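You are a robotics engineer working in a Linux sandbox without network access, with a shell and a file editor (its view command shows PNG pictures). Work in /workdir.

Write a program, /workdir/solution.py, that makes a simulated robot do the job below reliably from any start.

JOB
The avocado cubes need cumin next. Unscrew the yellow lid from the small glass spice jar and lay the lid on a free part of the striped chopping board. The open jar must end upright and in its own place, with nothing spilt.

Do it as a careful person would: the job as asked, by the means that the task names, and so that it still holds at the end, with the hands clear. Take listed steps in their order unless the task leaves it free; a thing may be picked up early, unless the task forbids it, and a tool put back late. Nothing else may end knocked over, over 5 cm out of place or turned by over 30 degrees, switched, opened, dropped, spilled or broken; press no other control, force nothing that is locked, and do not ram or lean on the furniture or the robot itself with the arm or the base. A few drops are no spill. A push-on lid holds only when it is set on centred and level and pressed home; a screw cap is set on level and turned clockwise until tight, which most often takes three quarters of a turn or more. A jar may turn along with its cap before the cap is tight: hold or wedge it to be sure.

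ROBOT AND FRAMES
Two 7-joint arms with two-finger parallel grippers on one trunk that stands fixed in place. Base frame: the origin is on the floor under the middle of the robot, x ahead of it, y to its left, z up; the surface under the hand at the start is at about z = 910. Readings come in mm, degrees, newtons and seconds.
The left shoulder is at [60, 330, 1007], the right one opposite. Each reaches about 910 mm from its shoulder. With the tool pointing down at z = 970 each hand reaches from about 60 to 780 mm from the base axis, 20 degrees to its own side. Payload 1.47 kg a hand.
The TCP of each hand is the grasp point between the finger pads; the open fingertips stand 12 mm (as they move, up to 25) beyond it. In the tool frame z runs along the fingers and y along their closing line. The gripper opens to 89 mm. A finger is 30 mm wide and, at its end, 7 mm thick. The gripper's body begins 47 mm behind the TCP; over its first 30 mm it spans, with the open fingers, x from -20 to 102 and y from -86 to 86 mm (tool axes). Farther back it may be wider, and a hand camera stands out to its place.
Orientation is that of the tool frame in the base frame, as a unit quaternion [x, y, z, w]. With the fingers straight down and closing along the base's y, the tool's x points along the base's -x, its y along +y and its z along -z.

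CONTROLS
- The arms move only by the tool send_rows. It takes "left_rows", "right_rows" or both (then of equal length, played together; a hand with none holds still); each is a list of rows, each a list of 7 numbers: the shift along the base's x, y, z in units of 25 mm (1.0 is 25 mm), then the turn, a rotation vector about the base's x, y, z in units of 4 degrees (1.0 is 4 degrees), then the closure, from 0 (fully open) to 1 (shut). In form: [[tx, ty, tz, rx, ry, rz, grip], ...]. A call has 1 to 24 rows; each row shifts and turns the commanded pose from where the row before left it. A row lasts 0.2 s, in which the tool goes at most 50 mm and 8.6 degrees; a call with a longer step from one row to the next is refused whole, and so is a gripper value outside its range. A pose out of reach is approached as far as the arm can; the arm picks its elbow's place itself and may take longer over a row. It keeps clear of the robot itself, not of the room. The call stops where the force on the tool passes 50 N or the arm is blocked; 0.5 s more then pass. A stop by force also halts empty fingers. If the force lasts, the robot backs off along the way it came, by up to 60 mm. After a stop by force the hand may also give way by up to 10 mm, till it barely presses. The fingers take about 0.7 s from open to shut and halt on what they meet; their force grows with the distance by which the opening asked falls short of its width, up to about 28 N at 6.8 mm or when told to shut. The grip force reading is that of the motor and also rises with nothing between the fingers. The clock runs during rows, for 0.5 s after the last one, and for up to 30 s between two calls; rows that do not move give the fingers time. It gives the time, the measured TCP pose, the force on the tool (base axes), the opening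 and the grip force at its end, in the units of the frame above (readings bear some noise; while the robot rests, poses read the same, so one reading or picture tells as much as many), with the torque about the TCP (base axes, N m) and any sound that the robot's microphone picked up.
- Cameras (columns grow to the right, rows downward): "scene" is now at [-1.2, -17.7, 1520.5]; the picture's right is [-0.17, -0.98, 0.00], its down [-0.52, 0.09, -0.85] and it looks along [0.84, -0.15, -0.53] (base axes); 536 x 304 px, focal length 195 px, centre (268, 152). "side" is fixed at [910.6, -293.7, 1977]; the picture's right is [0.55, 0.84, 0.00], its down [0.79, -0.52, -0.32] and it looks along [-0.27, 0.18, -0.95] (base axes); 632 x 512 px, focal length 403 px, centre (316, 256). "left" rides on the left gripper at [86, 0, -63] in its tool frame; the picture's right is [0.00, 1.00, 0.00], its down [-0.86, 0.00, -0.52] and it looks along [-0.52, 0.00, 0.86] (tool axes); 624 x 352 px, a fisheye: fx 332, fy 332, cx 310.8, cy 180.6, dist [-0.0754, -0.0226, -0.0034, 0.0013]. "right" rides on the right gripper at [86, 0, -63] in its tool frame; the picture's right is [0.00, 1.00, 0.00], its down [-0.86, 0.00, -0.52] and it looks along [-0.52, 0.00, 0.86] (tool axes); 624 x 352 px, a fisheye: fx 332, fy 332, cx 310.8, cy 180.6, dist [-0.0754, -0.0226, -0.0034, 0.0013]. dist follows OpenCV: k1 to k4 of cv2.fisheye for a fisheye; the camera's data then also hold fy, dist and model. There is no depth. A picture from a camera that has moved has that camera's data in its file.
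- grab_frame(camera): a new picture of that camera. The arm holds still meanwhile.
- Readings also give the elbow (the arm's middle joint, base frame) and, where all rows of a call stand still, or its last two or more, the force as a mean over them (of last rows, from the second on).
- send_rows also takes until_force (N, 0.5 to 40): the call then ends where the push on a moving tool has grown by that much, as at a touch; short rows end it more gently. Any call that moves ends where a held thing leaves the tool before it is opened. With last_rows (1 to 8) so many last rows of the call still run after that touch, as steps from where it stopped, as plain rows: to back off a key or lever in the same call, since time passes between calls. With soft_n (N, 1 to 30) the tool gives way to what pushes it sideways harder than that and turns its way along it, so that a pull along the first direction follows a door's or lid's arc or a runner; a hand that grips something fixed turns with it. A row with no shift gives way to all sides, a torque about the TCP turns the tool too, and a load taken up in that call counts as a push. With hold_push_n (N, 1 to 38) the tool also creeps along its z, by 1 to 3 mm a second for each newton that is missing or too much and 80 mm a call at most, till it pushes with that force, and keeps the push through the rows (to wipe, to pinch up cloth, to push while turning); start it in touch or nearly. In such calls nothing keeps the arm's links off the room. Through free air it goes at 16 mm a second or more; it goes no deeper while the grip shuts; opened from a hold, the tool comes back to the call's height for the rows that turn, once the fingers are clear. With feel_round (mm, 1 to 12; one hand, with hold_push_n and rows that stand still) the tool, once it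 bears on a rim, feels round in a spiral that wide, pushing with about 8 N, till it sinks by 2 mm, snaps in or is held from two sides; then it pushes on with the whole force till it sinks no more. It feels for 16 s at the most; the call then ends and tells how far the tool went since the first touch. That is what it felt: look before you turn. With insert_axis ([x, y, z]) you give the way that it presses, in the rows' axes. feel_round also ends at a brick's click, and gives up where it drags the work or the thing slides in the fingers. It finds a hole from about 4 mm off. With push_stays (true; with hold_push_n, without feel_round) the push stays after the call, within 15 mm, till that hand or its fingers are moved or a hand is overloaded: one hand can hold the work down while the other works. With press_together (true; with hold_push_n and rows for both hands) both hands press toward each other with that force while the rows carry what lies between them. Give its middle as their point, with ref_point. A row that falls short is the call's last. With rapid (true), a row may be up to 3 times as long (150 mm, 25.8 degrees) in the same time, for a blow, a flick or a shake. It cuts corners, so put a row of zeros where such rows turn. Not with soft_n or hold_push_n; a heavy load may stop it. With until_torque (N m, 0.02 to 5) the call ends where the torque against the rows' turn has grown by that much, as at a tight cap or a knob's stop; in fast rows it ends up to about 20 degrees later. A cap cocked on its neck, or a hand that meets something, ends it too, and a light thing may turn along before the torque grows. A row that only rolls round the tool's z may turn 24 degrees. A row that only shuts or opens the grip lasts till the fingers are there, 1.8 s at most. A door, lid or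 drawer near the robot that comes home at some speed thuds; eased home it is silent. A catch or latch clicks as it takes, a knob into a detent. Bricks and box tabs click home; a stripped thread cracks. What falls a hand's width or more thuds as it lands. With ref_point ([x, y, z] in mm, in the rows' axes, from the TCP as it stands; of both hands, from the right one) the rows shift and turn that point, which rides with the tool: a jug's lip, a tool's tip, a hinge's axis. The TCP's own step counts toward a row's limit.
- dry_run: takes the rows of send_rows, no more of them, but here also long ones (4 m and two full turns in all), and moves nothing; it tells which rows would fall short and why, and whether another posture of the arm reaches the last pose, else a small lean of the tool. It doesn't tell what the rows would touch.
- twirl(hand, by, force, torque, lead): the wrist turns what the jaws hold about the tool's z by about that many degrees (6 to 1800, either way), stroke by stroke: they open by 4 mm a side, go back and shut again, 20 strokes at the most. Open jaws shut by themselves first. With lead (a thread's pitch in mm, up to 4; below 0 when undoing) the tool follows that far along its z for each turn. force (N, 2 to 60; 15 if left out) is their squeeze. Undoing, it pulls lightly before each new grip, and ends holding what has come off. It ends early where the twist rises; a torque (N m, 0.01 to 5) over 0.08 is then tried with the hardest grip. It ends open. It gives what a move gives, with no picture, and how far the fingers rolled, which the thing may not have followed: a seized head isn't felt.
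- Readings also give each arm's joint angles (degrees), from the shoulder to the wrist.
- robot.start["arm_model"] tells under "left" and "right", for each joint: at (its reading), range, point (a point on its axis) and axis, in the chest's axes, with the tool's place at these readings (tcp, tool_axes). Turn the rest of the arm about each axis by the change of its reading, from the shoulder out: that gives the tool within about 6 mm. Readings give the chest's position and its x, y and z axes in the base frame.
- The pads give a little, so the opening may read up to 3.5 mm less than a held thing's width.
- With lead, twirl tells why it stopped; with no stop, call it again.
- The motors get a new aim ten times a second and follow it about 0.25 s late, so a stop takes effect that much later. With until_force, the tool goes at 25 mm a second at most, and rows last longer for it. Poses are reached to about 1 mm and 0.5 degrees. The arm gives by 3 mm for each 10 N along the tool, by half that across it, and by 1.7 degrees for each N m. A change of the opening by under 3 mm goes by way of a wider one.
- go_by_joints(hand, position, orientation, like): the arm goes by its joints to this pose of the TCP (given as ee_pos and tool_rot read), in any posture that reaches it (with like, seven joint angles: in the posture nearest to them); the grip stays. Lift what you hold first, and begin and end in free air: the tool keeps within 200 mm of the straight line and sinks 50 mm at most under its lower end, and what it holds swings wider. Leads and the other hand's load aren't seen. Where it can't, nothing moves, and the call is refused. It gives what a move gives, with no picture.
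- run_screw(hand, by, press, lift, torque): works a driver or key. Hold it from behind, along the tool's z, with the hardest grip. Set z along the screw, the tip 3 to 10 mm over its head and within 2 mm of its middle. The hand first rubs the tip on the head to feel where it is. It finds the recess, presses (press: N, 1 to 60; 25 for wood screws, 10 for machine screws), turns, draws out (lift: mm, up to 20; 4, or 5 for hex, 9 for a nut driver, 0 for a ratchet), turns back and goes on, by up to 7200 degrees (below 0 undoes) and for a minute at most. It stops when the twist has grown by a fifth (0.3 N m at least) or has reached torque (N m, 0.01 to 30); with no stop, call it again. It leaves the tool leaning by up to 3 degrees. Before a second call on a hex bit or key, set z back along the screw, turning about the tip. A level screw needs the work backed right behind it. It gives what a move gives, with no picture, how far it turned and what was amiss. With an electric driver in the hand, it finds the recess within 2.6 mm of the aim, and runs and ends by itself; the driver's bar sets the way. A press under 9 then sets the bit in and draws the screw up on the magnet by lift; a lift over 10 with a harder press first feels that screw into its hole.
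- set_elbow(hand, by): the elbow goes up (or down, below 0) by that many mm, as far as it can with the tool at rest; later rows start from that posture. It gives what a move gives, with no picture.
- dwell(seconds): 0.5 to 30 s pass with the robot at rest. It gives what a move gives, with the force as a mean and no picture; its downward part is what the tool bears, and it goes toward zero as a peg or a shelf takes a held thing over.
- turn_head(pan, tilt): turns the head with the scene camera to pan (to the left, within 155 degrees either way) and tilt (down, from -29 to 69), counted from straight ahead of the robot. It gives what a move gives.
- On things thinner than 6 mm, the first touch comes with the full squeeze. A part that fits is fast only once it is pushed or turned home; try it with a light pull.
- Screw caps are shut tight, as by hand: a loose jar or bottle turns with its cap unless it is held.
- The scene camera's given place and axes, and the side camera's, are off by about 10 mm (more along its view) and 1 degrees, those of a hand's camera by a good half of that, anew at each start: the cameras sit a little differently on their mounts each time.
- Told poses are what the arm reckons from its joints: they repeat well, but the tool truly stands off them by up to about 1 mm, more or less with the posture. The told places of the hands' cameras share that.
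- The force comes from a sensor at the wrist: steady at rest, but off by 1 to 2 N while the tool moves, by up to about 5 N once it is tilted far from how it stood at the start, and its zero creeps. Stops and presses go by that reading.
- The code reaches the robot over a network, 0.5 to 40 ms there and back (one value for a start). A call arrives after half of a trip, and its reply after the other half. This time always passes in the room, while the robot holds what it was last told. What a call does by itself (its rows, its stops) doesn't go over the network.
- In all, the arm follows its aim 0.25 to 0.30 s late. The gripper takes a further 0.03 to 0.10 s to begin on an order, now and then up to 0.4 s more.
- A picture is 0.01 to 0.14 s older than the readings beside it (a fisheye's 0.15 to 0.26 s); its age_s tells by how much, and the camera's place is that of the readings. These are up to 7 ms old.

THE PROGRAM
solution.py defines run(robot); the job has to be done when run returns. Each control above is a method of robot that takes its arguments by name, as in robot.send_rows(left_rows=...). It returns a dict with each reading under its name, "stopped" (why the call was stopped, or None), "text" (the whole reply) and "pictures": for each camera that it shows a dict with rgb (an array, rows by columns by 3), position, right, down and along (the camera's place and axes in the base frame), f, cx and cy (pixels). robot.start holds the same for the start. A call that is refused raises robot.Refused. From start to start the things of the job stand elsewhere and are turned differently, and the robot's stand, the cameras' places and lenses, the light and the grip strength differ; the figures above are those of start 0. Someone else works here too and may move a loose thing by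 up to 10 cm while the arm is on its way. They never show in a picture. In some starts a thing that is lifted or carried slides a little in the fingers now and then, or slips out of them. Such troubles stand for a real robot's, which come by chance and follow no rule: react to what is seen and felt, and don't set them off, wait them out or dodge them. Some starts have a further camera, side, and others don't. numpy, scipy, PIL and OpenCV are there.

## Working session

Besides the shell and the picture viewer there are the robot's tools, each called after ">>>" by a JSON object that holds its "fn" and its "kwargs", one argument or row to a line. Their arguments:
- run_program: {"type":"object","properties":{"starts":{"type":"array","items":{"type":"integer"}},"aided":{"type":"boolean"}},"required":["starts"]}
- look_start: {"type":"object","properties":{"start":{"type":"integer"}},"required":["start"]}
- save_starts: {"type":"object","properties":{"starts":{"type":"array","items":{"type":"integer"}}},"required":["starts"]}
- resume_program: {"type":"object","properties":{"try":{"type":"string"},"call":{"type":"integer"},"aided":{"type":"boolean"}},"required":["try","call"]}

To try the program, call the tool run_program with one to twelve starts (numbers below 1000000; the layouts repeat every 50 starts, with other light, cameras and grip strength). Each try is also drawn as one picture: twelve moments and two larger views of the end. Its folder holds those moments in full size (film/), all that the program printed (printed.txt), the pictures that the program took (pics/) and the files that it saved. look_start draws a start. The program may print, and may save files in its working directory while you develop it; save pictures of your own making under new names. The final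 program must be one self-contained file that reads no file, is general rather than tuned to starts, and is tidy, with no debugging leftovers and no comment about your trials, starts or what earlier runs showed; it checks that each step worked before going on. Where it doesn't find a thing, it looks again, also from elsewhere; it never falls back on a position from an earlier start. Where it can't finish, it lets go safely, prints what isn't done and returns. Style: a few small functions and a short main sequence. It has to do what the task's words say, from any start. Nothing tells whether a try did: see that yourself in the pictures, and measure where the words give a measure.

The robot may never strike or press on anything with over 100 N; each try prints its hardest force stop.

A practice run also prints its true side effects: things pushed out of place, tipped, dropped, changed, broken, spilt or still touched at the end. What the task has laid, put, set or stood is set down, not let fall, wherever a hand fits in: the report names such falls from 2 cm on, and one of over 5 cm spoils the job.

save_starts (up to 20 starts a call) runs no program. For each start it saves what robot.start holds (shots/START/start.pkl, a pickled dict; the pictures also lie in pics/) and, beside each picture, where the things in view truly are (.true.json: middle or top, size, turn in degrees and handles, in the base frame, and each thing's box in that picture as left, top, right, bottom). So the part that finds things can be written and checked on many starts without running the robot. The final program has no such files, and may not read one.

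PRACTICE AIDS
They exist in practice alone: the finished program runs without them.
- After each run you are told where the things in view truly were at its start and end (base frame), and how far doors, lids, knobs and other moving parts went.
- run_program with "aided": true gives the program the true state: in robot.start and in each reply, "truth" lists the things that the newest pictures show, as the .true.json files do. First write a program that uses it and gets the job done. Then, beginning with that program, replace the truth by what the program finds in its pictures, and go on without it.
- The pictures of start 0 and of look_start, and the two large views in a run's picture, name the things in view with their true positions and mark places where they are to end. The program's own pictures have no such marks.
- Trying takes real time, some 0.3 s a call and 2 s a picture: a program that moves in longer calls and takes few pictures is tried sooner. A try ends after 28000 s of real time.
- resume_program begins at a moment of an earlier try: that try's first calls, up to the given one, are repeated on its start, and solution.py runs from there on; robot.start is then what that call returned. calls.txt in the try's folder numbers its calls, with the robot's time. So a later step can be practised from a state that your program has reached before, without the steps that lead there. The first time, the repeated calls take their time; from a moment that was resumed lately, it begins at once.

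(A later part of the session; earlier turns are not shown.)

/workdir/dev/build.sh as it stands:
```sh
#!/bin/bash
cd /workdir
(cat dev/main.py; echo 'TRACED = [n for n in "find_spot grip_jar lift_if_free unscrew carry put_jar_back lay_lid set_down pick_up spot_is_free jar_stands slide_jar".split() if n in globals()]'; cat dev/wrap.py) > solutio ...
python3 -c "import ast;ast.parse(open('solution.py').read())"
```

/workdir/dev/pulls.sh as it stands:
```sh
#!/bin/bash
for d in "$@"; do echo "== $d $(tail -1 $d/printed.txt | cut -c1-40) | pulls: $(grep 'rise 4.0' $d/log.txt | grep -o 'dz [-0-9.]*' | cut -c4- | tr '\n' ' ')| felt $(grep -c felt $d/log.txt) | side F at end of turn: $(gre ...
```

>>> {"fn": "run_program", "kwargs": {
  "starts": [202,205,207,211,213,216,220,221,222,226,228,229],
  "aided": true
}}

```text
start 202: the program ran to its end; ended at 133 s after 102 calls; force stops 0; side effects: none; picture: runs/031_start202/film.png
truly, at the start (base frame, mm): jar of cumin middle [631.0, -5.0, 960.0], turned 43.0 degrees; chopping board top [847.0, -235.0, 935.0], turned -90.0 degrees; lid middle [631.0, -5.0, 1004.0], turned 43.0 degrees; black phone middle [628.0, -254.0, 914.0], turned -85.0 degrees
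truly, at the end (base frame, mm): jar of cumin middle [631.0, -6.0, 960.0], turned 43.0 degrees; chopping board top [847.0, -235.0, 935.0], turned -90.0 degrees; black phone middle [628.0, -254.0, 914.0], turned -85.0 degrees; lid middle [736.0, -372.0, 944.0], turned 24.0 degrees; potato masher middle [510.0, 570.0, 940.0], turned -90.0 degrees; fork middle [590.0, 570.0, 921.0], turned -90.0 degrees; scored avocado cube middle [781.0, -313.0, 952.0], turned -177.0 degrees; scored avocado cube middle [780.0, -291.0, 948.0], turned -177.0 degrees; scored avocado cube middle [803.0, -313.0, 952.0], turned -177.0 degrees; small avocado half middle [800.0, -300.0, 950.0], turned -177.0 degrees; scored avocado cube middle [802.0, -290.0, 947.0], turned -177.0 degrees; steel measuring spoon middle [645.0, 570.0, 919.0], turned -90.0 degrees; scored avocado cube middle [788.0, -174.0, 956.0], turned 97.0 degrees; scored avocado cube middle [800.0, -191.0, 959.0], turned 97.0 degrees; scored avocado cube middle [822.0, -309.0, 953.0], turned -177.0 degrees; scored avocado cube middle [822.0, -289.0, 950.0], turned -177.0 degrees
truly, parts that move: fourth worktop cupboard drawer slides from 0 (shut) to 340 (open) mm: 0 at the start, 0 to 0 on the way, 0 at the end
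Done: the jar stands open and its lid lies on the board.

start 205: the program ran to its end; ended at 119 s after 93 calls; force stops 0; side effects: none; picture: runs/031_start205/film.png
truly, at the start (base frame, mm): jar of cumin middle [569.0, -69.0, 960.0], turned 119.0 degrees; chopping board top [847.0, -285.0, 935.0], turned -90.0 degrees; lid middle [569.0, -69.0, 1004.0], turned 119.0 degrees; black phone middle [628.0, -304.0, 914.0], turned -85.0 degrees
truly, at the end (base frame, mm): jar of cumin middle [571.0, -70.0, 960.0], turned 121.0 degrees; chopping board top [847.0, -285.0, 935.0], turned -90.0 degrees; black phone middle [628.0, -304.0, 914.0], turned -85.0 degrees; potato masher middle [510.0, 520.0, 940.0], turned -90.0 degrees; fork middle [590.0, 520.0, 921.0], turned -90.0 degrees; lid middle [736.0, -302.0, 944.0], turned 117.0 degrees; steel measuring spoon middle [645.0, 520.0, 919.0], turned -90.0 degrees; scored avocado cube middle [780.0, -341.0, 948.0], turned -177.0 degrees; scored avocado cube middle [781.0, -363.0, 952.0], turned -177.0 degrees; scored avocado cube middle [747.0, -130.0, 956.0], turned 103.0 degrees; scored avocado cube middle [788.0, -224.0, 956.0], turned 97.0 degrees; scored avocado cube middle [761.0, -148.0, 960.0], turned 103.0 degrees; scored avocado cube middle [800.0, -241.0, 959.0], turned 97.0 degrees; scored avocado cube middle [742.0, -109.0, 953.0], turned 103.0 degrees; scored avocado cube middle [802.0, -340.0, 947.0], turned -177.0 degrees; scored avocado cube middle [803.0, -363.0, 952.0], turned -177.0 degrees
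truly, parts that move: third worktop cupboard drawer slides from 0 (shut) to 340 (open) mm: 0 at the start, 0 to 0 on the way, 0 at the end
Done: the jar stands open and its lid lies on the board.

start 207: the program ran to its end; ended at 119 s after 81 calls; force stops 0; side effects: none; picture: runs/031_start207/film.png
truly, at the start (base frame, mm): jar of cumin middle [593.0, 133.0, 960.0], turned -49.0 degrees; chopping board top [847.0, -285.0, 935.0], turned -90.0 degrees; lid middle [593.0, 133.0, 1004.0], turned -49.0 degrees
truly, at the end (base frame, mm): jar of cumin middle [593.0, 132.0, 960.0], turned -48.0 degrees; chopping board top [847.0, -285.0, 935.0], turned -90.0 degrees; black phone middle [628.0, -304.0, 914.0], turned -85.0 degrees; potato masher middle [510.0, 520.0, 940.0], turned -90.0 degrees; fork middle [590.0, 520.0, 921.0], turned -90.0 degrees; lid middle [738.0, -298.0, 944.0], turned -76.0 degrees; steel measuring spoon middle [645.0, 520.0, 919.0], turned -90.0 degrees; scored avocado cube middle [780.0, -341.0, 948.0], turned -177.0 degrees; scored avocado cube middle [781.0, -363.0, 952.0], turned -177.0 degrees; scored avocado cube middle [747.0, -130.0, 956.0], turned 103.0 degrees; scored avocado cube middle [788.0, -224.0, 956.0], turned 97.0 degrees; scored avocado cube middle [761.0, -148.0, 960.0], turned 103.0 degrees; scored avocado cube middle [800.0, -241.0, 959.0], turned 97.0 degrees; scored avocado cube middle [742.0, -109.0, 953.0], turned 103.0 degrees; scored avocado cube middle [802.0, -340.0, 947.0], turned -177.0 degrees; scored avocado cube middle [803.0, -363.0, 952.0], turned -177.0 degrees
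truly, parts that move: third worktop cupboard drawer slides from 0 (shut) to 340 (open) mm: 0 at the start, 0 to 0 on the way, 0 at the end
Done: the jar stands open and its lid lies on the board.

start 211: the program ran to its end; ended at 120 s after 88 calls; force stops 0; side effects: none; picture: runs/031_start211/film.png
truly, at the start (base frame, mm): jar of cumin middle [450.0, 122.0, 960.0], turned 180.0 degrees; chopping board top [897.0, -185.0, 935.0], turned -90.0 degrees; lid middle [450.0, 122.0, 1004.0], turned 180.0 degrees
truly, at the end (base frame, mm): jar of cumin middle [451.0, 122.0, 960.0], turned 180.0 degrees; chopping board top [897.0, -185.0, 935.0], turned -90.0 degrees; black phone middle [678.0, -204.0, 914.0], turned -85.0 degrees; lid middle [789.0, -329.0, 944.0], turned 162.0 degrees; fourth worktop cupboard drawer middle [485.0, -320.0, 761.0], slid to 0.0 (shut 0.0, open 340.0); potato masher middle [560.0, 620.0, 940.0], turned -90.0 degrees; scored avocado cube middle [831.0, -262.0, 952.0], turned -177.0 degrees; scored avocado cube middle [830.0, -241.0, 948.0], turned -177.0 degrees; fork middle [640.0, 620.0, 921.0], turned -90.0 degrees; third worktop cupboard drawer middle [485.0, 160.0, 761.0], slid to 0.0 (shut 0.0, open 340.0); dab of avocado pulp middle [822.0, 174.0, 938.0], turned -90.0 degrees; scored avocado cube middle [853.0, -263.0, 952.0], turned -177.0 degrees; small avocado half middle [850.0, -250.0, 950.0], turned -177.0 degrees; scored avocado cube middle [852.0, -240.0, 947.0], turned -177.0 degrees; scored avocado cube middle [872.0, -259.0, 953.0], turned -177.0 degrees; avocado cube middle [855.0, 210.0, 940.0], turned -99.0 degrees
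truly, parts that move: fourth worktop cupboard drawer slides from 0 (shut) to 340 (open) mm: 0 at the start, 0 to 0 on the way, 0 at the end; third worktop cupboard drawer slides from 0 (shut) to 340 (open) mm: 0 at the start, 0 to 0 on the way, 0 at the end
Done: the jar stands open and its lid lies on the board.

start 213: the program ran to its end; ended at 126 s after 97 calls; force stops 0; side effects: none; picture: runs/031_start213/film.png
truly, at the start (base frame, mm): jar of cumin middle [512.0, -232.0, 960.0], turned 37.0 degrees; chopping board top [847.0, -185.0, 935.0], turned -90.0 degrees; lid middle [512.0, -232.0, 1004.0], turned 37.0 degrees; black phone middle [628.0, -204.0, 914.0], turned -85.0 degrees; fourth worktop cupboard drawer middle [435.0, -320.0, 761.0], slid to 0.0 (shut 0.0, open 340.0); scored avocado cube middle [742.0, -9.0, 953.0], turned 103.0 degrees; scored avocado cube middle [744.0, 14.0, 951.0], turned 103.0 degrees; scored avocado cube middle [747.0, -30.0, 956.0], turned 103.0 degrees; scored avocado cube middle [755.0, 40.0, 950.0], turned 103.0 degrees
truly, at the end (base frame, mm): jar of cumin middle [513.0, -233.0, 960.0], turned 38.0 degrees; chopping board top [847.0, -185.0, 935.0], turned -90.0 degrees; black phone middle [628.0, -204.0, 914.0], turned -85.0 degrees; lid middle [736.0, -330.0, 944.0], turned 44.0 degrees; scored avocado cube middle [781.0, -263.0, 952.0], turned -177.0 degrees; scored avocado cube middle [780.0, -241.0, 948.0], turned -177.0 degrees; scored avocado cube middle [803.0, -263.0, 952.0], turned -177.0 degrees; dab of avocado pulp middle [772.0, 174.0, 938.0], turned -90.0 degrees; small avocado half middle [800.0, -250.0, 950.0], turned -177.0 degrees; scored avocado cube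 middle [802.0, -240.0, 947.0], turned -177.0 degrees; potato masher middle [510.0, 620.0, 940.0], turned -90.0 degrees; fourth worktop cupboard drawer middle [435.0, -320.0, 761.0], slid to 0.0 (shut 0.0, open 340.0); scored avocado cube middle [822.0, -259.0, 953.0], turned -177.0 degrees; fork middle [590.0, 620.0, 921.0], turned -90.0 degrees; avocado cube middle [805.0, 210.0, 940.0], turned -99.0 degrees; scored avocado cube middle [822.0, -239.0, 950.0], turned -177.0 degrees
truly, parts that move: fourth worktop cupboard drawer slides from 0 (shut) to 340 (open) mm: 0 at the start, 0 to 0 on the way, 0 at the end; third worktop cupboard drawer slides from 0 (shut) to 340 (open) mm: 0 at the start, 0 to 0 on the way, 0 at the end
Done: the jar stands open and its lid lies on the board.

start 216: the program ran to its end; ended at 131 s after 95 calls; force stops 0; side effects: none; picture: runs/031_start216/film.png
truly, at the start (base frame, mm): jar of cumin middle [614.0, 123.0, 960.0], turned 90.0 degrees; chopping board top [847.0, -235.0, 935.0], turned -90.0 degrees; lid middle [614.0, 123.0, 1004.0], turned 90.0 degrees; black phone middle [628.0, -254.0, 914.0], turned -85.0 degrees
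truly, at the end (base frame, mm): jar of cumin middle [615.0, 121.0, 960.0], turned 89.0 degrees; chopping board top [847.0, -235.0, 935.0], turned -90.0 degrees; black phone middle [628.0, -254.0, 914.0], turned -85.0 degrees; lid middle [740.0, -372.0, 944.0], turned 61.0 degrees; potato masher middle [510.0, 570.0, 940.0], turned -90.0 degrees; fork middle [590.0, 570.0, 921.0], turned -90.0 degrees; scored avocado cube middle [781.0, -312.0, 952.0], turned -177.0 degrees; scored avocado cube middle [780.0, -291.0, 948.0], turned -177.0 degrees; scored avocado cube middle [803.0, -313.0, 952.0], turned -177.0 degrees; small avocado half middle [800.0, -300.0, 950.0], turned -177.0 degrees; scored avocado cube middle [802.0, -290.0, 947.0], turned -177.0 degrees; steel measuring spoon middle [645.0, 570.0, 919.0], turned -90.0 degrees; scored avocado cube middle [788.0, -174.0, 956.0], turned 97.0 degrees; scored avocado cube middle [801.0, -191.0, 959.0], turned 97.0 degrees; scored avocado cube middle [822.0, -309.0, 953.0], turned -177.0 degrees; scored avocado cube middle [822.0, -289.0, 950.0], turned -177.0 degrees
truly, parts that move: fourth worktop cupboard drawer slides from 0 (shut) to 340 (open) mm: 0 at the start, 0 to 0 on the way, 0 at the end; third worktop cupboard drawer slides from 0 (shut) to 340 (open) mm: 0 at the start, 0 to 0 on the way, 0 at the end
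Done: the jar stands open and its lid lies on the board.

start 220: the program ran to its end; ended at 129 s after 95 calls; force stops 0; side effects: none; picture: runs/031_start220/film.png
truly, at the start (base frame, mm): jar of cumin middle [360.0, -105.0, 960.0], turned -75.0 degrees; chopping board top [847.0, -235.0, 935.0], turned -90.0 degrees; lid middle [360.0, -105.0, 1004.0], turned -75.0 degrees; third worktop cupboard drawer middle [435.0, 110.0, 761.0], slid to 0.0 (shut 0.0, open 340.0); black phone middle [628.0, -254.0, 914.0], turned -85.0 degrees
truly, at the end (base frame, mm): jar of cumin middle [361.0, -106.0, 960.0], turned -75.0 degrees; chopping board top [847.0, -235.0, 935.0], turned -90.0 degrees; black phone middle [628.0, -254.0, 914.0], turned -85.0 degrees; lid middle [733.0, -379.0, 944.0], turned -92.0 degrees; potato masher middle [510.0, 570.0, 940.0], turned -90.0 degrees; fork middle [590.0, 570.0, 921.0], turned -90.0 degrees; scored avocado cube middle [781.0, -313.0, 952.0], turned -177.0 degrees; scored avocado cube middle [780.0, -291.0, 948.0], turned -177.0 degrees; scored avocado cube middle [803.0, -313.0, 952.0], turned -177.0 degrees; small avocado half middle [800.0, -300.0, 950.0], turned -177.0 degrees; scored avocado cube middle [802.0, -290.0, 947.0], turned -177.0 degrees; steel measuring spoon middle [645.0, 570.0, 919.0], turned -90.0 degrees; scored avocado cube middle [788.0, -174.0, 956.0], turned 97.0 degrees; scored avocado cube middle [800.0, -191.0, 959.0], turned 97.0 degrees; scored avocado cube middle [822.0, -309.0, 953.0], turned -177.0 degrees; scored avocado cube middle [822.0, -289.0, 950.0], turned -177.0 degrees
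truly, parts that move: third worktop cupboard drawer slides from 0 (shut) to 340 (open) mm: 0 at the start, 0 to 0 on the way, 0 at the end; fourth worktop cupboard drawer slides from 0 (shut) to 340 (open) mm: 0 at the start, 0 to 0 on the way, 0 at the end
Done: the jar stands open and its lid lies on the board.

start 221: the program ran to its end; ended at 111 s after 83 calls; force stops 0; side effects: none; picture: runs/031_start221/film.png
truly, at the start (base frame, mm): jar of cumin middle [628.0, -105.0, 960.0], turned -2.0 degrees; chopping board top [897.0, -285.0, 935.0], turned -90.0 degrees; lid middle [628.0, -105.0, 1004.0], turned -2.0 degrees
truly, at the end (base frame, mm): jar of cumin middle [629.0, -105.0, 960.0], turned 0.0 degrees; chopping board top [897.0, -285.0, 935.0], turned -90.0 degrees; black phone middle [678.0, -304.0, 914.0], turned -85.0 degrees; potato masher middle [560.0, 520.0, 940.0], turned -90.0 degrees; fork middle [640.0, 520.0, 921.0], turned -90.0 degrees; lid middle [789.0, -303.0, 944.0], turned -5.0 degrees; steel measuring spoon middle [695.0, 520.0, 919.0], turned -90.0 degrees; fourth worktop cupboard drawer middle [485.0, -420.0, 761.0], slid to 0.0 (shut 0.0, open 340.0); scored avocado cube middle [830.0, -341.0, 948.0], turned -177.0 degrees; scored avocado cube middle [797.0, -130.0, 956.0], turned 103.0 degrees; scored avocado cube middle [831.0, -363.0, 952.0], turned -177.0 degrees; scored avocado cube middle [811.0, -148.0, 960.0], turned 103.0 degrees; scored avocado cube middle [838.0, -224.0, 956.0], turned 97.0 degrees; scored avocado cube middle [792.0, -109.0, 953.0], turned 103.0 degrees; scored avocado cube middle [850.0, -241.0, 959.0], turned 97.0 degrees; scored avocado cube middle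 [841.0, -198.0, 953.0], turned 97.0 degrees
truly, parts that move: fourth worktop cupboard drawer slides from 0 (shut) to 340 (open) mm: 0 at the start, 0 to 0 on the way, 0 at the end; third worktop cupboard drawer slides from 0 (shut) to 340 (open) mm: 0 at the start, 0 to 0 on the way, 0 at the end
Done: the jar stands open and its lid lies on the board.

start 222: the program ran to its end; ended at 123 s after 95 calls; force stops 0; side effects: none; picture: runs/031_start222/film.png
truly, at the start (base frame, mm): jar of cumin middle [498.0, -149.0, 960.0], turned -94.0 degrees; chopping board top [847.0, -235.0, 935.0], turned -90.0 degrees; lid middle [498.0, -149.0, 1004.0], turned -94.0 degrees; third worktop cupboard drawer middle [435.0, 110.0, 761.0], slid to 0.0 (shut 0.0, open 340.0); scored avocado cube middle [744.0, -36.0, 951.0], turned 103.0 degrees; scored avocado cube middle [742.0, -59.0, 953.0], turned 103.0 degrees; scored avocado cube middle [755.0, -10.0, 950.0], turned 103.0 degrees; scored avocado cube middle [747.0, -80.0, 956.0], turned 103.0 degrees; dab of avocado pulp middle [772.0, 124.0, 938.0], turned -90.0 degrees; scored avocado cube middle [775.0, -30.0, 950.0], turned 103.0 degrees; scored avocado cube middle [765.0, -56.0, 950.0], turned 103.0 degrees; big avocado half middle [764.0, -53.0, 955.0], turned 103.0 degrees
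truly, at the end (base frame, mm): jar of cumin middle [497.0, -150.0, 960.0], turned -95.0 degrees; chopping board top [847.0, -235.0, 935.0], turned -90.0 degrees; black phone middle [628.0, -254.0, 914.0], turned -85.0 degrees; lid middle [737.0, -388.0, 944.0], turned -107.0 degrees; potato masher middle [510.0, 570.0, 940.0], turned -90.0 degrees; fork middle [590.0, 570.0, 921.0], turned -90.0 degrees; scored avocado cube middle [781.0, -312.0, 952.0], turned -177.0 degrees; scored avocado cube middle [780.0, -291.0, 948.0], turned -177.0 degrees; scored avocado cube middle [803.0, -313.0, 952.0], turned -177.0 degrees; small avocado half middle [800.0, -300.0, 950.0], turned -177.0 degrees; scored avocado cube middle [802.0, -290.0, 947.0], turned -177.0 degrees; steel measuring spoon middle [645.0, 570.0, 919.0], turned -90.0 degrees; scored avocado cube middle [788.0, -174.0, 956.0], turned 97.0 degrees; scored avocado cube middle [801.0, -191.0, 959.0], turned 97.0 degrees; scored avocado cube middle [822.0, -309.0, 953.0], turned -177.0 degrees; scored avocado cube middle [822.0, -289.0, 950.0], turned -177.0 degrees
truly, parts that move: third worktop cupboard drawer slides from 0 (shut) to 340 (open) mm: 0 at the start, 0 to 0 on the way, 0 at the end; fourth worktop cupboard drawer slides from 0 (shut) to 340 (open) mm: 0 at the start, 0 to 0 on the way, 0 at the end
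Done: the jar stands open and its lid lies on the board.

start 226: the program ran to its end; ended at 124 s after 93 calls; force stops 0; side effects: none; picture: runs/031_start226/film.png
truly, at the start (base frame, mm): jar of cumin middle [562.0, 90.0, 960.0], turned 64.0 degrees; chopping board top [847.0, -235.0, 935.0], turned -90.0 degrees; lid middle [562.0, 90.0, 1004.0], turned 64.0 degrees; black phone middle [628.0, -254.0, 914.0], turned -85.0 degrees; scored avocado cube middle [742.0, -59.0, 953.0], turned 103.0 degrees; scored avocado cube middle [747.0, -80.0, 956.0], turned 103.0 degrees; scored avocado cube middle [744.0, -36.0, 951.0], turned 103.0 degrees; scored avocado cube middle [761.0, -98.0, 960.0], turned 103.0 degrees; scored avocado cube middle [755.0, -10.0, 950.0], turned 103.0 degrees; scored avocado cube middle [765.0, -56.0, 950.0], turned 103.0 degrees; big avocado half middle [764.0, -53.0, 955.0], turned 103.0 degrees; scored avocado cube middle [770.0, -78.0, 952.0], turned 103.0 degrees
truly, at the end (base frame, mm): jar of cumin middle [565.0, 91.0, 960.0], turned 66.0 degrees; chopping board top [847.0, -235.0, 935.0], turned -90.0 degrees; black phone middle [628.0, -254.0, 914.0], turned -85.0 degrees; lid middle [735.0, -378.0, 944.0], turned 43.0 degrees; potato masher middle [510.0, 570.0, 940.0], turned -90.0 degrees; fork middle [590.0, 570.0, 921.0], turned -90.0 degrees; scored avocado cube middle [781.0, -312.0, 952.0], turned -177.0 degrees; scored avocado cube middle [780.0, -291.0, 948.0], turned -177.0 degrees; scored avocado cube middle [803.0, -313.0, 952.0], turned -177.0 degrees; small avocado half middle [800.0, -300.0, 950.0], turned -177.0 degrees; scored avocado cube middle [802.0, -290.0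, 947.0], turned -177.0 degrees; steel measuring spoon middle [645.0, 570.0, 919.0], turned -90.0 degrees; scored avocado cube middle [788.0, -174.0, 956.0], turned 97.0 degrees; scored avocado cube middle [801.0, -191.0, 959.0], turned 97.0 degrees; scored avocado cube middle [822.0, -309.0, 953.0], turned -177.0 degrees; scored avocado cube middle [822.0, -289.0, 950.0], turned -177.0 degrees
truly, parts that move: fourth worktop cupboard drawer slides from 0 (shut) to 340 (open) mm: 0 at the start, 0 to 0 on the way, 0 at the end; third worktop cupboard drawer slides from 0 (shut) to 340 (open) mm: 0 at the start, 0 to 0 on the way, 0 at the end
Done: the jar stands open and its lid lies on the board.

start 228: the program ran to its end; ended at 135 s after 103 calls; force stops 0; side effects: none; picture: runs/031_start228/film.png
truly, at the start (base frame, mm): jar of cumin middle [623.0, -6.0, 960.0], turned -63.0 degrees; chopping board top [847.0, -235.0, 935.0], turned -90.0 degrees; lid middle [623.0, -6.0, 1004.0], turned -63.0 degrees; black phone middle [628.0, -254.0, 914.0], turned -85.0 degrees; third worktop cupboard drawer middle [435.0, 110.0, 761.0], slid to 0.0 (shut 0.0, open 340.0)
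truly, at the end (base frame, mm): jar of cumin middle [624.0, -7.0, 960.0], turned -62.0 degrees; chopping board top [847.0, -235.0, 935.0], turned -90.0 degrees; black phone middle [628.0, -254.0, 914.0], turned -85.0 degrees; lid middle [740.0, -353.0, 944.0], turned -80.0 degrees; potato masher middle [510.0, 570.0, 940.0], turned -90.0 degrees; fork middle [590.0, 570.0, 921.0], turned -90.0 degrees; scored avocado cube middle [781.0, -313.0, 952.0], turned -177.0 degrees; scored avocado cube middle [780.0, -291.0, 948.0], turned -177.0 degrees; scored avocado cube middle [803.0, -313.0, 952.0], turned -177.0 degrees; small avocado half middle [800.0, -300.0, 950.0], turned -177.0 degrees; scored avocado cube middle [802.0, -290.0, 947.0], turned -177.0 degrees; steel measuring spoon middle [645.0, 570.0, 919.0], turned -90.0 degrees; scored avocado cube middle [788.0, -174.0, 956.0], turned 97.0 degrees; scored avocado cube middle [800.0, -191.0, 959.0], turned 97.0 degrees; scored avocado cube middle [822.0, -309.0, 953.0], turned -177.0 degrees; scored avocado cube middle [822.0, -289.0, 950.0], turned -177.0 degrees
truly, parts that move: third worktop cupboard drawer slides from 0 (shut) to 340 (open) mm: 0 at the start, 0 to 0 on the way, 0 at the end; fourth worktop cupboard drawer slides from 0 (shut) to 340 (open) mm: 0 at the start, 0 to 0 on the way, 0 at the end
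Done: the jar stands open and its lid lies on the board.

start 229: the program ran to its end; ended at 150 s after 116 calls; force stops 0; side effects: none; picture: runs/031_start229/film.png
truly, at the start (base frame, mm): jar of cumin middle [314.0, -36.0, 960.0], turned 22.0 degrees; chopping board top [847.0, -285.0, 935.0], turned -90.0 degrees; lid middle [314.0, -36.0, 1004.0], turned 22.0 degrees; black phone middle [628.0, -304.0, 914.0], turned -85.0 degrees; third worktop cupboard drawer middle [435.0, 60.0, 761.0], slid to 0.0 (shut 0.0, open 340.0)
truly, at the end (base frame, mm): jar of cumin middle [314.0, -37.0, 960.0], turned 21.0 degrees; chopping board top [847.0, -285.0, 935.0], turned -90.0 degrees; black phone middle [628.0, -304.0, 914.0], turned -85.0 degrees; potato masher middle [510.0, 520.0, 940.0], turned -90.0 degrees; fork middle [590.0, 520.0, 921.0], turned -90.0 degrees; lid middle [739.0, -292.0, 944.0], turned 20.0 degrees; steel measuring spoon middle [645.0, 520.0, 919.0], turned -90.0 degrees; scored avocado cube middle [780.0, -341.0, 948.0], turned -177.0 degrees; scored avocado cube middle [781.0, -363.0, 952.0], turned -177.0 degrees; scored avocado cube middle [747.0, -130.0, 956.0], turned 103.0 degrees; scored avocado cube middle [788.0, -224.0, 956.0], turned 97.0 degrees; scored avocado cube middle [761.0, -148.0, 960.0], turned 103.0 degrees; scored avocado cube middle [800.0, -241.0, 959.0], turned 97.0 degrees; scored avocado cube middle [742.0, -109.0, 953.0], turned 103.0 degrees; scored avocado cube middle [802.0, -340.0, 947.0], turned -177.0 degrees; scored avocado cube middle [791.0, -198.0, 953.0], turned 97.0 degrees
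truly, parts that move: third worktop cupboard drawer slides from 0 (shut) to 340 (open) mm: 0 at the start, 0 to 0 on the way, 0 at the end; fourth worktop cupboard drawer slides from 0 (shut) to 340 (open) mm: 0 at the start, 0 to 0 on the way, 0 at the end
Done: the jar stands open and its lid lies on the board.
```

```bash
cd /workdir && dev/pulls.sh runs/031_* | sed 's/Done: the jar stands open and its lid li//'; grep -E "felt|rise|unscrew|jar t|fit" runs/031_start229/log.txt | cut -c1-110 | head -60
```

```text
== runs/031_start202  | pulls: 0.3 -0.1 -0.2 4.5 | felt 19 | side F at end of turn: 2.3 0.8 1.7 2.9 
== runs/031_start205  | pulls: -0.1 0.0 -0.1 3.9 | felt 16 | side F at end of turn: 4.5 3.8 3.1 0.4 
== runs/031_start207  | pulls: -0.1 -0.5 0.1 3.4 | felt 9 | side F at end of turn: 1.3 0.3 0.3 0.1 
== runs/031_start211  | pulls: 0.1 0.1 -0.2 3.7 | felt 13 | side F at end of turn: 5.8 2.5 2.5 0.5 
== runs/031_start213  | pulls: 0.4 0.2 -0.1 3.5 | felt 18 | side F at end of turn: 2.7 0.8 0.3 0.3 
== runs/031_start216  | pulls: -0.3 0.2 0.2 3.8 | felt 16 | side F at end of turn: 2.8 1.4 1.1 0.3 
== runs/031_start220  | pulls: 0.0 0.0 0.1 4.7 | felt 17 | side F at end of turn: 3.3 2.6 1.1 0.9 
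== runs/031_start221  | pulls: -0.1 0.1 0.0 4.1 | felt 11 | side F at end of turn: 3.1 0.4 0.3 0.1 
== runs/031_start222  | pulls: -0.3 0.4 -0.2 4.6 | felt 17 | side F at end of turn: 3.5 2.6 1.7 2.4 
== runs/031_start226  | pulls: 0.2 0.1 0.2 3.9 | felt 15 | side F at end of turn: 1.4 0.5 0.0 0.4 
== runs/031_start228  | pulls: 0.3 -0.1 -0.1 4.0 | felt 20 | side F at end of turn: 2.8 0.5 2.3 3.3 
== runs/031_start229  | pulls: -0.2 0.1 0.0 0.2 4.8 | felt 20 | side F at end of turn: 5.1 3.6 2.3 0.5 0.6 
  fit 3 right 440 [ 689.1 -148.6 1004. ] c=0.19 err [ 375.1 -112.6    0. ] tilt 0
  fit 3 left 440 [ 315.4  -32.2 1004. ] c=0.46 err [1.4 3.8 0. ] tilt 0
  fit 3 scene 440 [ 299.6  -19.5 1004. ] c=0.52 err [-14.4  16.5   0. ] tilt 0
  fit 6 right 440 [ 750.1  -66.3 1004. ] c=0.17
  fit 6 left 440 [ 730.9   -6.  1004. ] c=0.30
  fit 6 scene 440 [ 299.4  -19.5 1004. ] c=0.52
  fit 9 right 440 [ 312.7  -40.6 1004. ] c=0.87 err [-1.3 -4.6  0. ] tilt 0
  fit 9 left 440 [ 313.3  -35.8 1004. ] c=0.83 err [-0.7  0.2  0. ] tilt 0
  fit 9 scene 440 [ 299.7  -19.6 1004. ] c=0.50 err [-14.3  16.4   0. ] tilt 0
  fit 10 left 60 [ 312.7  -35.6 1004. ] c=0.93 err [-1.3  0.4  0. ] tilt 0
  fit 11 left 60 [ 313.6  -33.9 1004. ] c=0.88 err [-0.4  2.1  0. ] tilt 0
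  fit 12 left 60 [ 313.2  -35.7 1004. ] c=0.98 err [-0.8  0.3  0. ] tilt 0
grip_jar t=43 -> [ 313.2  -35.7 1004. ] | left [313.3 -25.8 953.1 -90.6  15.1] w42.5 F[ 1.5 -0.9  0.3] q[  23 
slide_jar t=43 -> [ 313.2  -35.7 1004. ] | left [313.3 -25.8 953.1 -90.6  15.1] w42.5 F[ 1.5 -0.9  0.3] q[  23
  fit 13 right 24 [ 314.1  -40.  1004. ] c=0.72 err [ 1.1 -4.  -1. ] tilt 0
      felt [ 0.1  0.1 -0.2] tcp [ 313.7  -39.7 1057.3] L [313.7 -25.9 953. ]
      felt [ 1.4  2.2 -0.7] tcp [ 313.7  -39.9 1021.1] L [314.2 -26.2 952.8]
      felt [ 0.7  0.9 -0.2] tcp [ 313.5  -39.9 1021.1] L [314.2 -26.2 952.8]
   rise 0.8 turn 60.582712066684735 dz 0.4 tcp [ 314.8  -40.2 1021.7] F [ 5.   1.1 -0.1] T [0.01, -0.17, -0.06
      felt [ 2.2 -4.3  0.1] tcp [ 314.8  -40.2 1021.6] L [312.7 -26.7 953. ]
      felt [ 0.9 -1.6 -0.1] tcp [ 315.5  -40.1 1021.7] L [312.9 -26.6 952.9]
      felt [ 0.7  0.5 -0.1] tcp [ 315.9  -39.9 1021.7] L [313.1 -26.5 952.9]
   rise 4.0 turn None dz -0.2 tcp [ 315.7  -40.2 1022.3] F [ 1.9  0.5 -7.5] T [-0.02, -0.1, 0.0] w 38.8 27.2 |
   rise -4.0 turn None dz 0.4 tcp [ 316.4  -39.4 1021.8] F [ 0.6 -0.9 -1.1] T [-0.13, 0.0, 0.05] w 38.8 27.7 |
      felt [ 0.   0.  -0.1] tcp [ 313.8  -38.7 1022. ] L [314.  -26.2 952.8]
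   rise 0.8 turn 60.582712066684735 dz 0.3 tcp [ 315.   -38.6 1022.4] F [ 3.4  1.2 -0.7] T [0.01, -0.06, -0.04
      felt [ 1.4 -2.9  0.4] tcp [ 314.9  -38.7 1022.4] L [313.6 -26.4 952.9]
      felt [-0.6  0.2  0. ] tcp [ 315.4  -38.4 1022.7] L [313.9 -26.4 952.8]
   rise 4.0 turn None dz 0.1 tcp [ 315.2  -39.2 1023.4] F [ 1.   0.5 -8.8] T [-0.03, -0.02, -0.01] w 39.1 27.6
   rise -4.0 turn None dz -0.3 tcp [ 315.7  -38.  1022.4] F [-0.2 -1.1 -2.5] T [-0.01, 0.04, 0.0] w 39.1 27.7 
      felt [ 0.4  0.5 -0.2] tcp [ 314.5  -38.  1023. ] L [314.4 -26.2 952.7]
   rise 0.8 turn 60.582712066684735 dz 0.6 tcp [ 315.2  -38.5 1023.6] F [2.2 0.8 0. ] T [-0.04, -0.1, -0.04] w
      felt [ 0.5 -1.6 -0.1] tcp [ 315.2  -38.4 1023.6] L [314.2 -26.4 952.7]
      felt [ 0.3 -1.1 -0.1] tcp [ 315.3  -38.5 1023.6] L [314.2 -26.4 952.7]
      felt [-1.1  1.1 -0.2] tcp [ 316.   -38.1 1023.7] L [314.4 -26.4 952.7]
      felt [ 0.9  1.8 -0.5] tcp [ 315.8  -37.7 1023.7] L [314.4 -26.2 952.7]
      felt [ 0.4  0.1 -0. ] tcp [ 315.7  -37.9 1023.7] L [314.3 -26.3 952.7]
   rise 4.0 turn None dz 0.0 tcp [ 315.3  -38.6 1024.5] F [ 0.6 -0.3 -7.9] T [-0.03, -0.03, -0.02] w 38.8 28.2
   rise -4.0 turn None dz 0.0 tcp [ 315.5  -38.2 1023.8] F [-0.4 -1.2 -2.5] T [0.0, 0.01, 0.01] w 38.8 27.5 | 
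      felt [ 0.   0.4 -0.2] tcp [ 314.7  -37.2 1024. ] L [314.3 -26.4 952.8]
   rise 0.8 turn 60.582712066684735 dz 0.8 tcp [ 314.9  -37.  1024.8] F [0.4 0.3 0.2] T [-0.02, 0.03, -0.01] w
      felt [ 0.1 -0.4 -0.3] tcp [ 314.9  -37.  1024.8] L [314.2 -26.4 952.8]
   rise 4.0 turn None dz 0.2 tcp [ 314.3  -37.5 1025.7] F [ 0.7  0.6 -8.3] T [-0.03, -0.04, -0.02] w 38.8 27.9
   rise -4.0 turn None dz 0.0 tcp [ 314.7  -37.3 1024.9] F [-0.2  0.  -1.9] T [-0.09, 0.09, -0.02] w 38.8 28.0
      felt [ 0.6  2.  -0.2] tcp [ 314.9  -37.6 1024.6] L [314.5 -26.4 952.6]
      felt [ 0.2  0.9 -0.1] tcp [ 314.6  -37.6 1024.7] L [314.4 -26.4 952.6]
   rise 0.8 turn 60.582712066684735 dz 0.3 tcp [ 314.7  -37.7 1025.1] F [0.6 0.2 0.2] T [0.0, 0.01, 0.0] w 39.
      felt [ 0.3 -0.5 -0.2] tcp [ 314.7  -37.7 1025.2] L [314.2 -26.4 952.7]
   rise 4.0 turn None dz 4.8 tcp [ 314.4  -37.6 1029.9] F [-0.1  0.   0.1] T [0.0, -0.02, 0.0] w 39.1 27.1 | L
   rise 23.0 turn None dz 22.6 tcp [ 314.1  -37.7 1052.5] F [ 0.  -0.2 -0.2] T [0.03, 0.0, 0.0] w 39.1 27.5 | 
unscrew t=125 -> True | left [314.3 -26.3 952.6 -90.6  14.7] w42.5 F[ 1.8 -1.2  5.1] q[  23  -13    9  157  10
  fit 15 right 40 [ 740.5 -295.   944. ] c=0.85 err [ 1.5 -3.   0. ] tilt 0
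slide_jar t=142 -> [ 313.2  -35.7 1004. ] | left [314.1 -26.  955.1 -90.6  14.8] w42.5 F[ 1.1 -1.1 -1.4] q[  2
```

```bash
cd /workdir && cat dev/buildf.sh dev/fault.py
```

```text
#!/bin/bash
cd /workdir; dev/build.sh; (echo "WHEN = $1"; cat dev/fault.py) >> solution.py

# ---- development only: let go of the lid once, to test the recovery
_F = {"armed": False, "done": False}
_lift1 = lift_if_free
def lift_if_free(turner):
    free = _lift1(turner)
    if free and not _F["done"]:
        _F["armed"] = True
        _F["at"] = WHEN[int(abs(turner.rig.robot.start["left_ee_pos"][0] * 10)) % len(WHEN)]
        if _F["at"] < 0:
            turner.rise(_F["at"]); _drop(turner); return False
    return free
def _drop(arm):
    _F["armed"], _F["done"] = False, True
    arm.open_to(46.0); arm.open_to(0.0)
    _p("DROPPED at", _F["at"], arm.tcp)
_send1 = Arm.send
def _send(self, steps, until_force=None):
    if self.name == "right" and _F["armed"] and len(steps) > 8:
        _F["armed"] = False
        n = int(np.ceil(_F["at"] * len(steps)))
        if n: _send1(self, list(steps)[:n], until_force)
        _drop(self)
        return False
    return _send1(self, steps, until_force)
Arm.send = _send
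```

```bash
cd /workdir && sed -i 's/def lift_if_free(turner):/def lift_if_free(holder, turner):/; s/_lift1(turner)/_lift1(holder, turner)/' dev/fault.py && dev/buildf.sh "[-24, -20, 0.5]" && cat dev/verbose2.py >> solution.py
```

```text
(no output)
```

>>> {"fn": "run_program", "kwargs": {
  "starts": [321,323,324,325,326],
  "aided": true
}}

```text
start 321: the program ran to its end; ended at 263 s after 190 calls; force stops 0; side effects: none; picture: runs/032_start321/film.png
truly, at the start (base frame, mm): jar of cumin middle [628.0, -105.0, 960.0], turned -2.0 degrees; chopping board top [897.0, -285.0, 935.0], turned -90.0 degrees; lid middle [628.0, -105.0, 1004.0], turned -2.0 degrees; black phone middle [678.0, -304.0, 914.0], turned -85.0 degrees
truly, at the end (base frame, mm): jar of cumin middle [629.0, -105.0, 960.0], turned -1.0 degrees; chopping board top [897.0, -285.0, 935.0], turned -90.0 degrees; black phone middle [678.0, -304.0, 914.0], turned -85.0 degrees; potato masher middle [560.0, 520.0, 940.0], turned -90.0 degrees; lid middle [702.0, -205.0, 919.0], turned -1.0 degrees; fork middle [640.0, 520.0, 921.0], turned -90.0 degrees; steel measuring spoon middle [695.0, 520.0, 919.0], turned -90.0 degrees; fourth worktop cupboard drawer middle [485.0, -420.0, 761.0], slid to 0.0 (shut 0.0, open 340.0); scored avocado cube middle [830.0, -341.0, 948.0], turned -177.0 degrees; scored avocado cube middle [797.0, -130.0, 956.0], turned 103.0 degrees; scored avocado cube middle [831.0, -363.0, 952.0], turned -177.0 degrees; scored avocado cube middle [811.0, -148.0, 960.0], turned 103.0 degrees; scored avocado cube middle [838.0, -224.0, 956.0], turned 97.0 degrees; scored avocado cube middle [792.0, -109.0, 953.0], turned 103.0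 degrees; scored avocado cube middle [850.0, -241.0, 959.0], turned 97.0 degrees; scored avocado cube middle [852.0, -340.0, 947.0], turned -177.0 degrees
truly, parts that move: fourth worktop cupboard drawer slides from 0 (shut) to 340 (open) mm: 0 at the start, 0 to 0 on the way, 0 at the end; third worktop cupboard drawer slides from 0 (shut) to 340 (open) mm: 0 at the start, 0 to 0 on the way, 0 at the end
Not done: the lid does not lie on the board.

start 323: the program ran to its end; ended at 149 s after 102 calls; force stops 0; side effects: none; picture: runs/032_start323/film.png
truly, at the start (base frame, mm): jar of cumin middle [471.0, 241.0, 960.0], turned -172.0 degrees; chopping board top [847.0, -235.0, 935.0], turned -90.0 degrees; lid middle [471.0, 241.0, 1004.0], turned -172.0 degrees; third worktop cupboard drawer middle [435.0, 110.0, 761.0], slid to 0.0 (shut 0.0, open 340.0)
truly, at the end (base frame, mm): jar of cumin middle [469.0, 243.0, 960.0], turned -122.0 degrees; chopping board top [847.0, -235.0, 935.0], turned -90.0 degrees; black phone middle [628.0, -254.0, 914.0], turned -85.0 degrees; lid middle [728.0, -376.0, 944.0], turned -153.0 degrees; potato masher middle [510.0, 570.0, 940.0], turned -90.0 degrees; fork middle [590.0, 570.0, 921.0], turned -90.0 degrees; scored avocado cube middle [781.0, -312.0, 952.0], turned -177.0 degrees; scored avocado cube middle [780.0, -291.0, 948.0], turned -177.0 degrees; scored avocado cube middle [803.0, -313.0, 952.0], turned -177.0 degrees; small avocado half middle [800.0, -300.0, 950.0], turned -177.0 degrees; scored avocado cube middle [802.0, -290.0, 947.0], turned -177.0 degrees; steel measuring spoon middle [645.0, 570.0, 919.0], turned -90.0 degrees; scored avocado cube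 middle [788.0, -174.0, 956.0], turned 97.0 degrees; scored avocado cube middle [801.0, -191.0, 959.0], turned 97.0 degrees; scored avocado cube middle [822.0, -309.0, 953.0], turned -177.0 degrees; scored avocado cube middle [822.0, -289.0, 950.0], turned -177.0 degrees
truly, parts that move: third worktop cupboard drawer slides from 0 (shut) to 340 (open) mm: 0 at the start, 0 to 0 on the way, 0 at the end; fourth worktop cupboard drawer slides from 0 (shut) to 340 (open) mm: 0 at the start, 0 to 0 on the way, 0 at the end; second worktop cupboard drawer slides from 0 (shut) to 340 (open) mm: 0 at the start, 0 to 0 on the way, 0 at the end
Done: the jar stands open and its lid lies on the board.

start 324: the program ran to its end; ended at 146 s after 107 calls; force stops 0; side effects: none; picture: runs/032_start324/film.png
truly, at the start (base frame, mm): jar of cumin middle [647.0, 83.0, 960.0], turned -152.0 degrees; chopping board top [847.0, -235.0, 935.0], turned -90.0 degrees; lid middle [647.0, 83.0, 1004.0], turned -152.0 degrees; black phone middle [628.0, -254.0, 914.0], turned -85.0 degrees
truly, at the end (base frame, mm): jar of cumin middle [646.0, 88.0, 960.0], turned -100.0 degrees; chopping board top [847.0, -235.0, 935.0], turned -90.0 degrees; black phone middle [628.0, -254.0, 914.0], turned -85.0 degrees; lid middle [730.0, -385.0, 944.0], turned -114.0 degrees; potato masher middle [510.0, 570.0, 940.0], turned -90.0 degrees; fork middle [590.0, 570.0, 921.0], turned -90.0 degrees; scored avocado cube middle [781.0, -312.0, 952.0], turned -177.0 degrees; scored avocado cube middle [780.0, -291.0, 948.0], turned -177.0 degrees; scored avocado cube middle [803.0, -313.0, 952.0], turned -177.0 degrees; small avocado half middle [800.0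, -300.0, 950.0], turned -177.0 degrees; scored avocado cube middle [802.0, -290.0, 947.0], turned -177.0 degrees; steel measuring spoon middle [645.0, 570.0, 919.0], turned -90.0 degrees; scored avocado cube middle [788.0, -174.0, 956.0], turned 97.0 degrees; scored avocado cube middle [801.0, -191.0, 959.0], turned 97.0 degrees; scored avocado cube middle [822.0, -309.0, 953.0], turned -177.0 degrees; scored avocado cube middle [822.0, -289.0, 950.0], turned -177.0 degrees
truly, parts that move: fourth worktop cupboard drawer slides from 0 (shut) to 340 (open) mm: 0 at the start, 0 to 0 on the way, 0 at the end; third worktop cupboard drawer slides from 0 (shut) to 340 (open) mm: 0 at the start, 0 to 0 on the way, 0 at the end
Done: the jar stands open and its lid lies on the board.

start 325: the program ran to its end; ended at 192 s after 132 calls; force stops 0; side effects: none; picture: runs/032_start325/film.png
truly, at the start (base frame, mm): jar of cumin middle [711.0, 218.0, 960.0], turned -107.0 degrees; chopping board top [897.0, -235.0, 935.0], turned -90.0 degrees; black phone middle [678.0, -254.0, 914.0], turned -85.0 degrees
truly, at the end (base frame, mm): jar of cumin middle [710.0, 217.0, 960.0], turned -107.0 degrees; chopping board top [897.0, -235.0, 935.0], turned -90.0 degrees; black phone middle [677.0, -248.0, 914.0], turned -85.0 degrees; potato masher middle [560.0, 570.0, 940.0], turned -90.0 degrees; lid middle [785.0, -372.0, 944.0], turned -172.0 degrees; fork middle [640.0, 570.0, 921.0], turned -90.0 degrees; fourth worktop cupboard drawer middle [485.0, -370.0, 761.0], slid to 0.0 (shut 0.0, open 340.0); scored avocado cube middle [831.0, -313.0, 952.0], turned -177.0 degrees; steel measuring spoon middle [695.0, 570.0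, 919.0], turned -90.0 degrees; scored avocado cube middle [830.0, -291.0, 948.0], turned -177.0 degrees; scored avocado cube middle [853.0, -313.0, 952.0], turned -177.0 degrees; small avocado half middle [850.0, -300.0, 950.0], turned -177.0 degrees; scored avocado cube middle [852.0, -290.0, 947.0], turned -177.0 degrees; scored avocado cube middle [838.0, -174.0, 956.0], turned 97.0 degrees; scored avocado cube middle [797.0, -80.0, 956.0], turned 103.0 degrees; scored avocado cube middle [850.0, -191.0, 959.0], turned 97.0 degrees
truly, parts that move: fourth worktop cupboard drawer slides from 0 (shut) to 340 (open) mm: 0 at the start, 0 to 0 on the way, 0 at the end; third worktop cupboard drawer slides from 0 (shut) to 340 (open) mm: 0 at the start, 0 to 0 on the way, 0 at the end; second worktop cupboard drawer slides from 0 (shut) to 340 (open) mm: 0 at the start, 0 to 0 on the way, 0 at the end
Done: the jar stands open and its lid lies on the board.

start 326: the program ran to its end; ended at 160 s after 117 calls; force stops 0; side effects: none; picture: runs/032_start326/film.png
truly, at the start (base frame, mm): jar of cumin middle [562.0, 90.0, 960.0], turned 64.0 degrees; chopping board top [847.0, -235.0, 935.0], turned -90.0 degrees; lid middle [562.0, 90.0, 1004.0], turned 64.0 degrees; black phone middle [628.0, -254.0, 914.0], turned -85.0 degrees
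truly, at the end (base frame, mm): jar of cumin middle [562.0, 89.0, 960.0], turned 65.0 degrees; chopping board top [847.0, -235.0, 935.0], turned -90.0 degrees; black phone middle [628.0, -251.0, 914.0], turned -86.0 degrees; lid middle [734.0, -382.0, 944.0], turned 11.0 degrees; potato masher middle [510.0, 570.0, 940.0], turned -90.0 degrees; fork middle [590.0, 570.0, 921.0], turned -90.0 degrees; scored avocado cube middle [781.0, -313.0, 952.0], turned -177.0 degrees; scored avocado cube middle [780.0, -291.0, 948.0], turned -177.0 degrees; scored avocado cube middle [803.0, -313.0, 952.0], turned -177.0 degrees; small avocado half middle [800.0, -300.0, 950.0], turned -177.0 degrees; scored avocado cube middle [802.0, -290.0, 947.0], turned -177.0 degrees; steel measuring spoon middle [645.0, 570.0, 919.0], turned -90.0 degrees; scored avocado cube middle [788.0, -174.0, 956.0], turned 97.0 degrees; scored avocado cube middle [800.0, -191.0, 959.0], turned 97.0 degrees; scored avocado cube middle [822.0, -309.0, 953.0], turned -177.0 degrees; scored avocado cube middle [822.0, -289.0, 950.0], turned -177.0 degrees
truly, parts that move: fourth worktop cupboard drawer slides from 0 (shut) to 340 (open) mm: 0 at the start, 0 to 0 on the way, 0 at the end; third worktop cupboard drawer slides from 0 (shut) to 340 (open) mm: 0 at the start, 0 to 0 on the way, 0 at the end
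Done: the jar stands open and its lid lies on the board.
```

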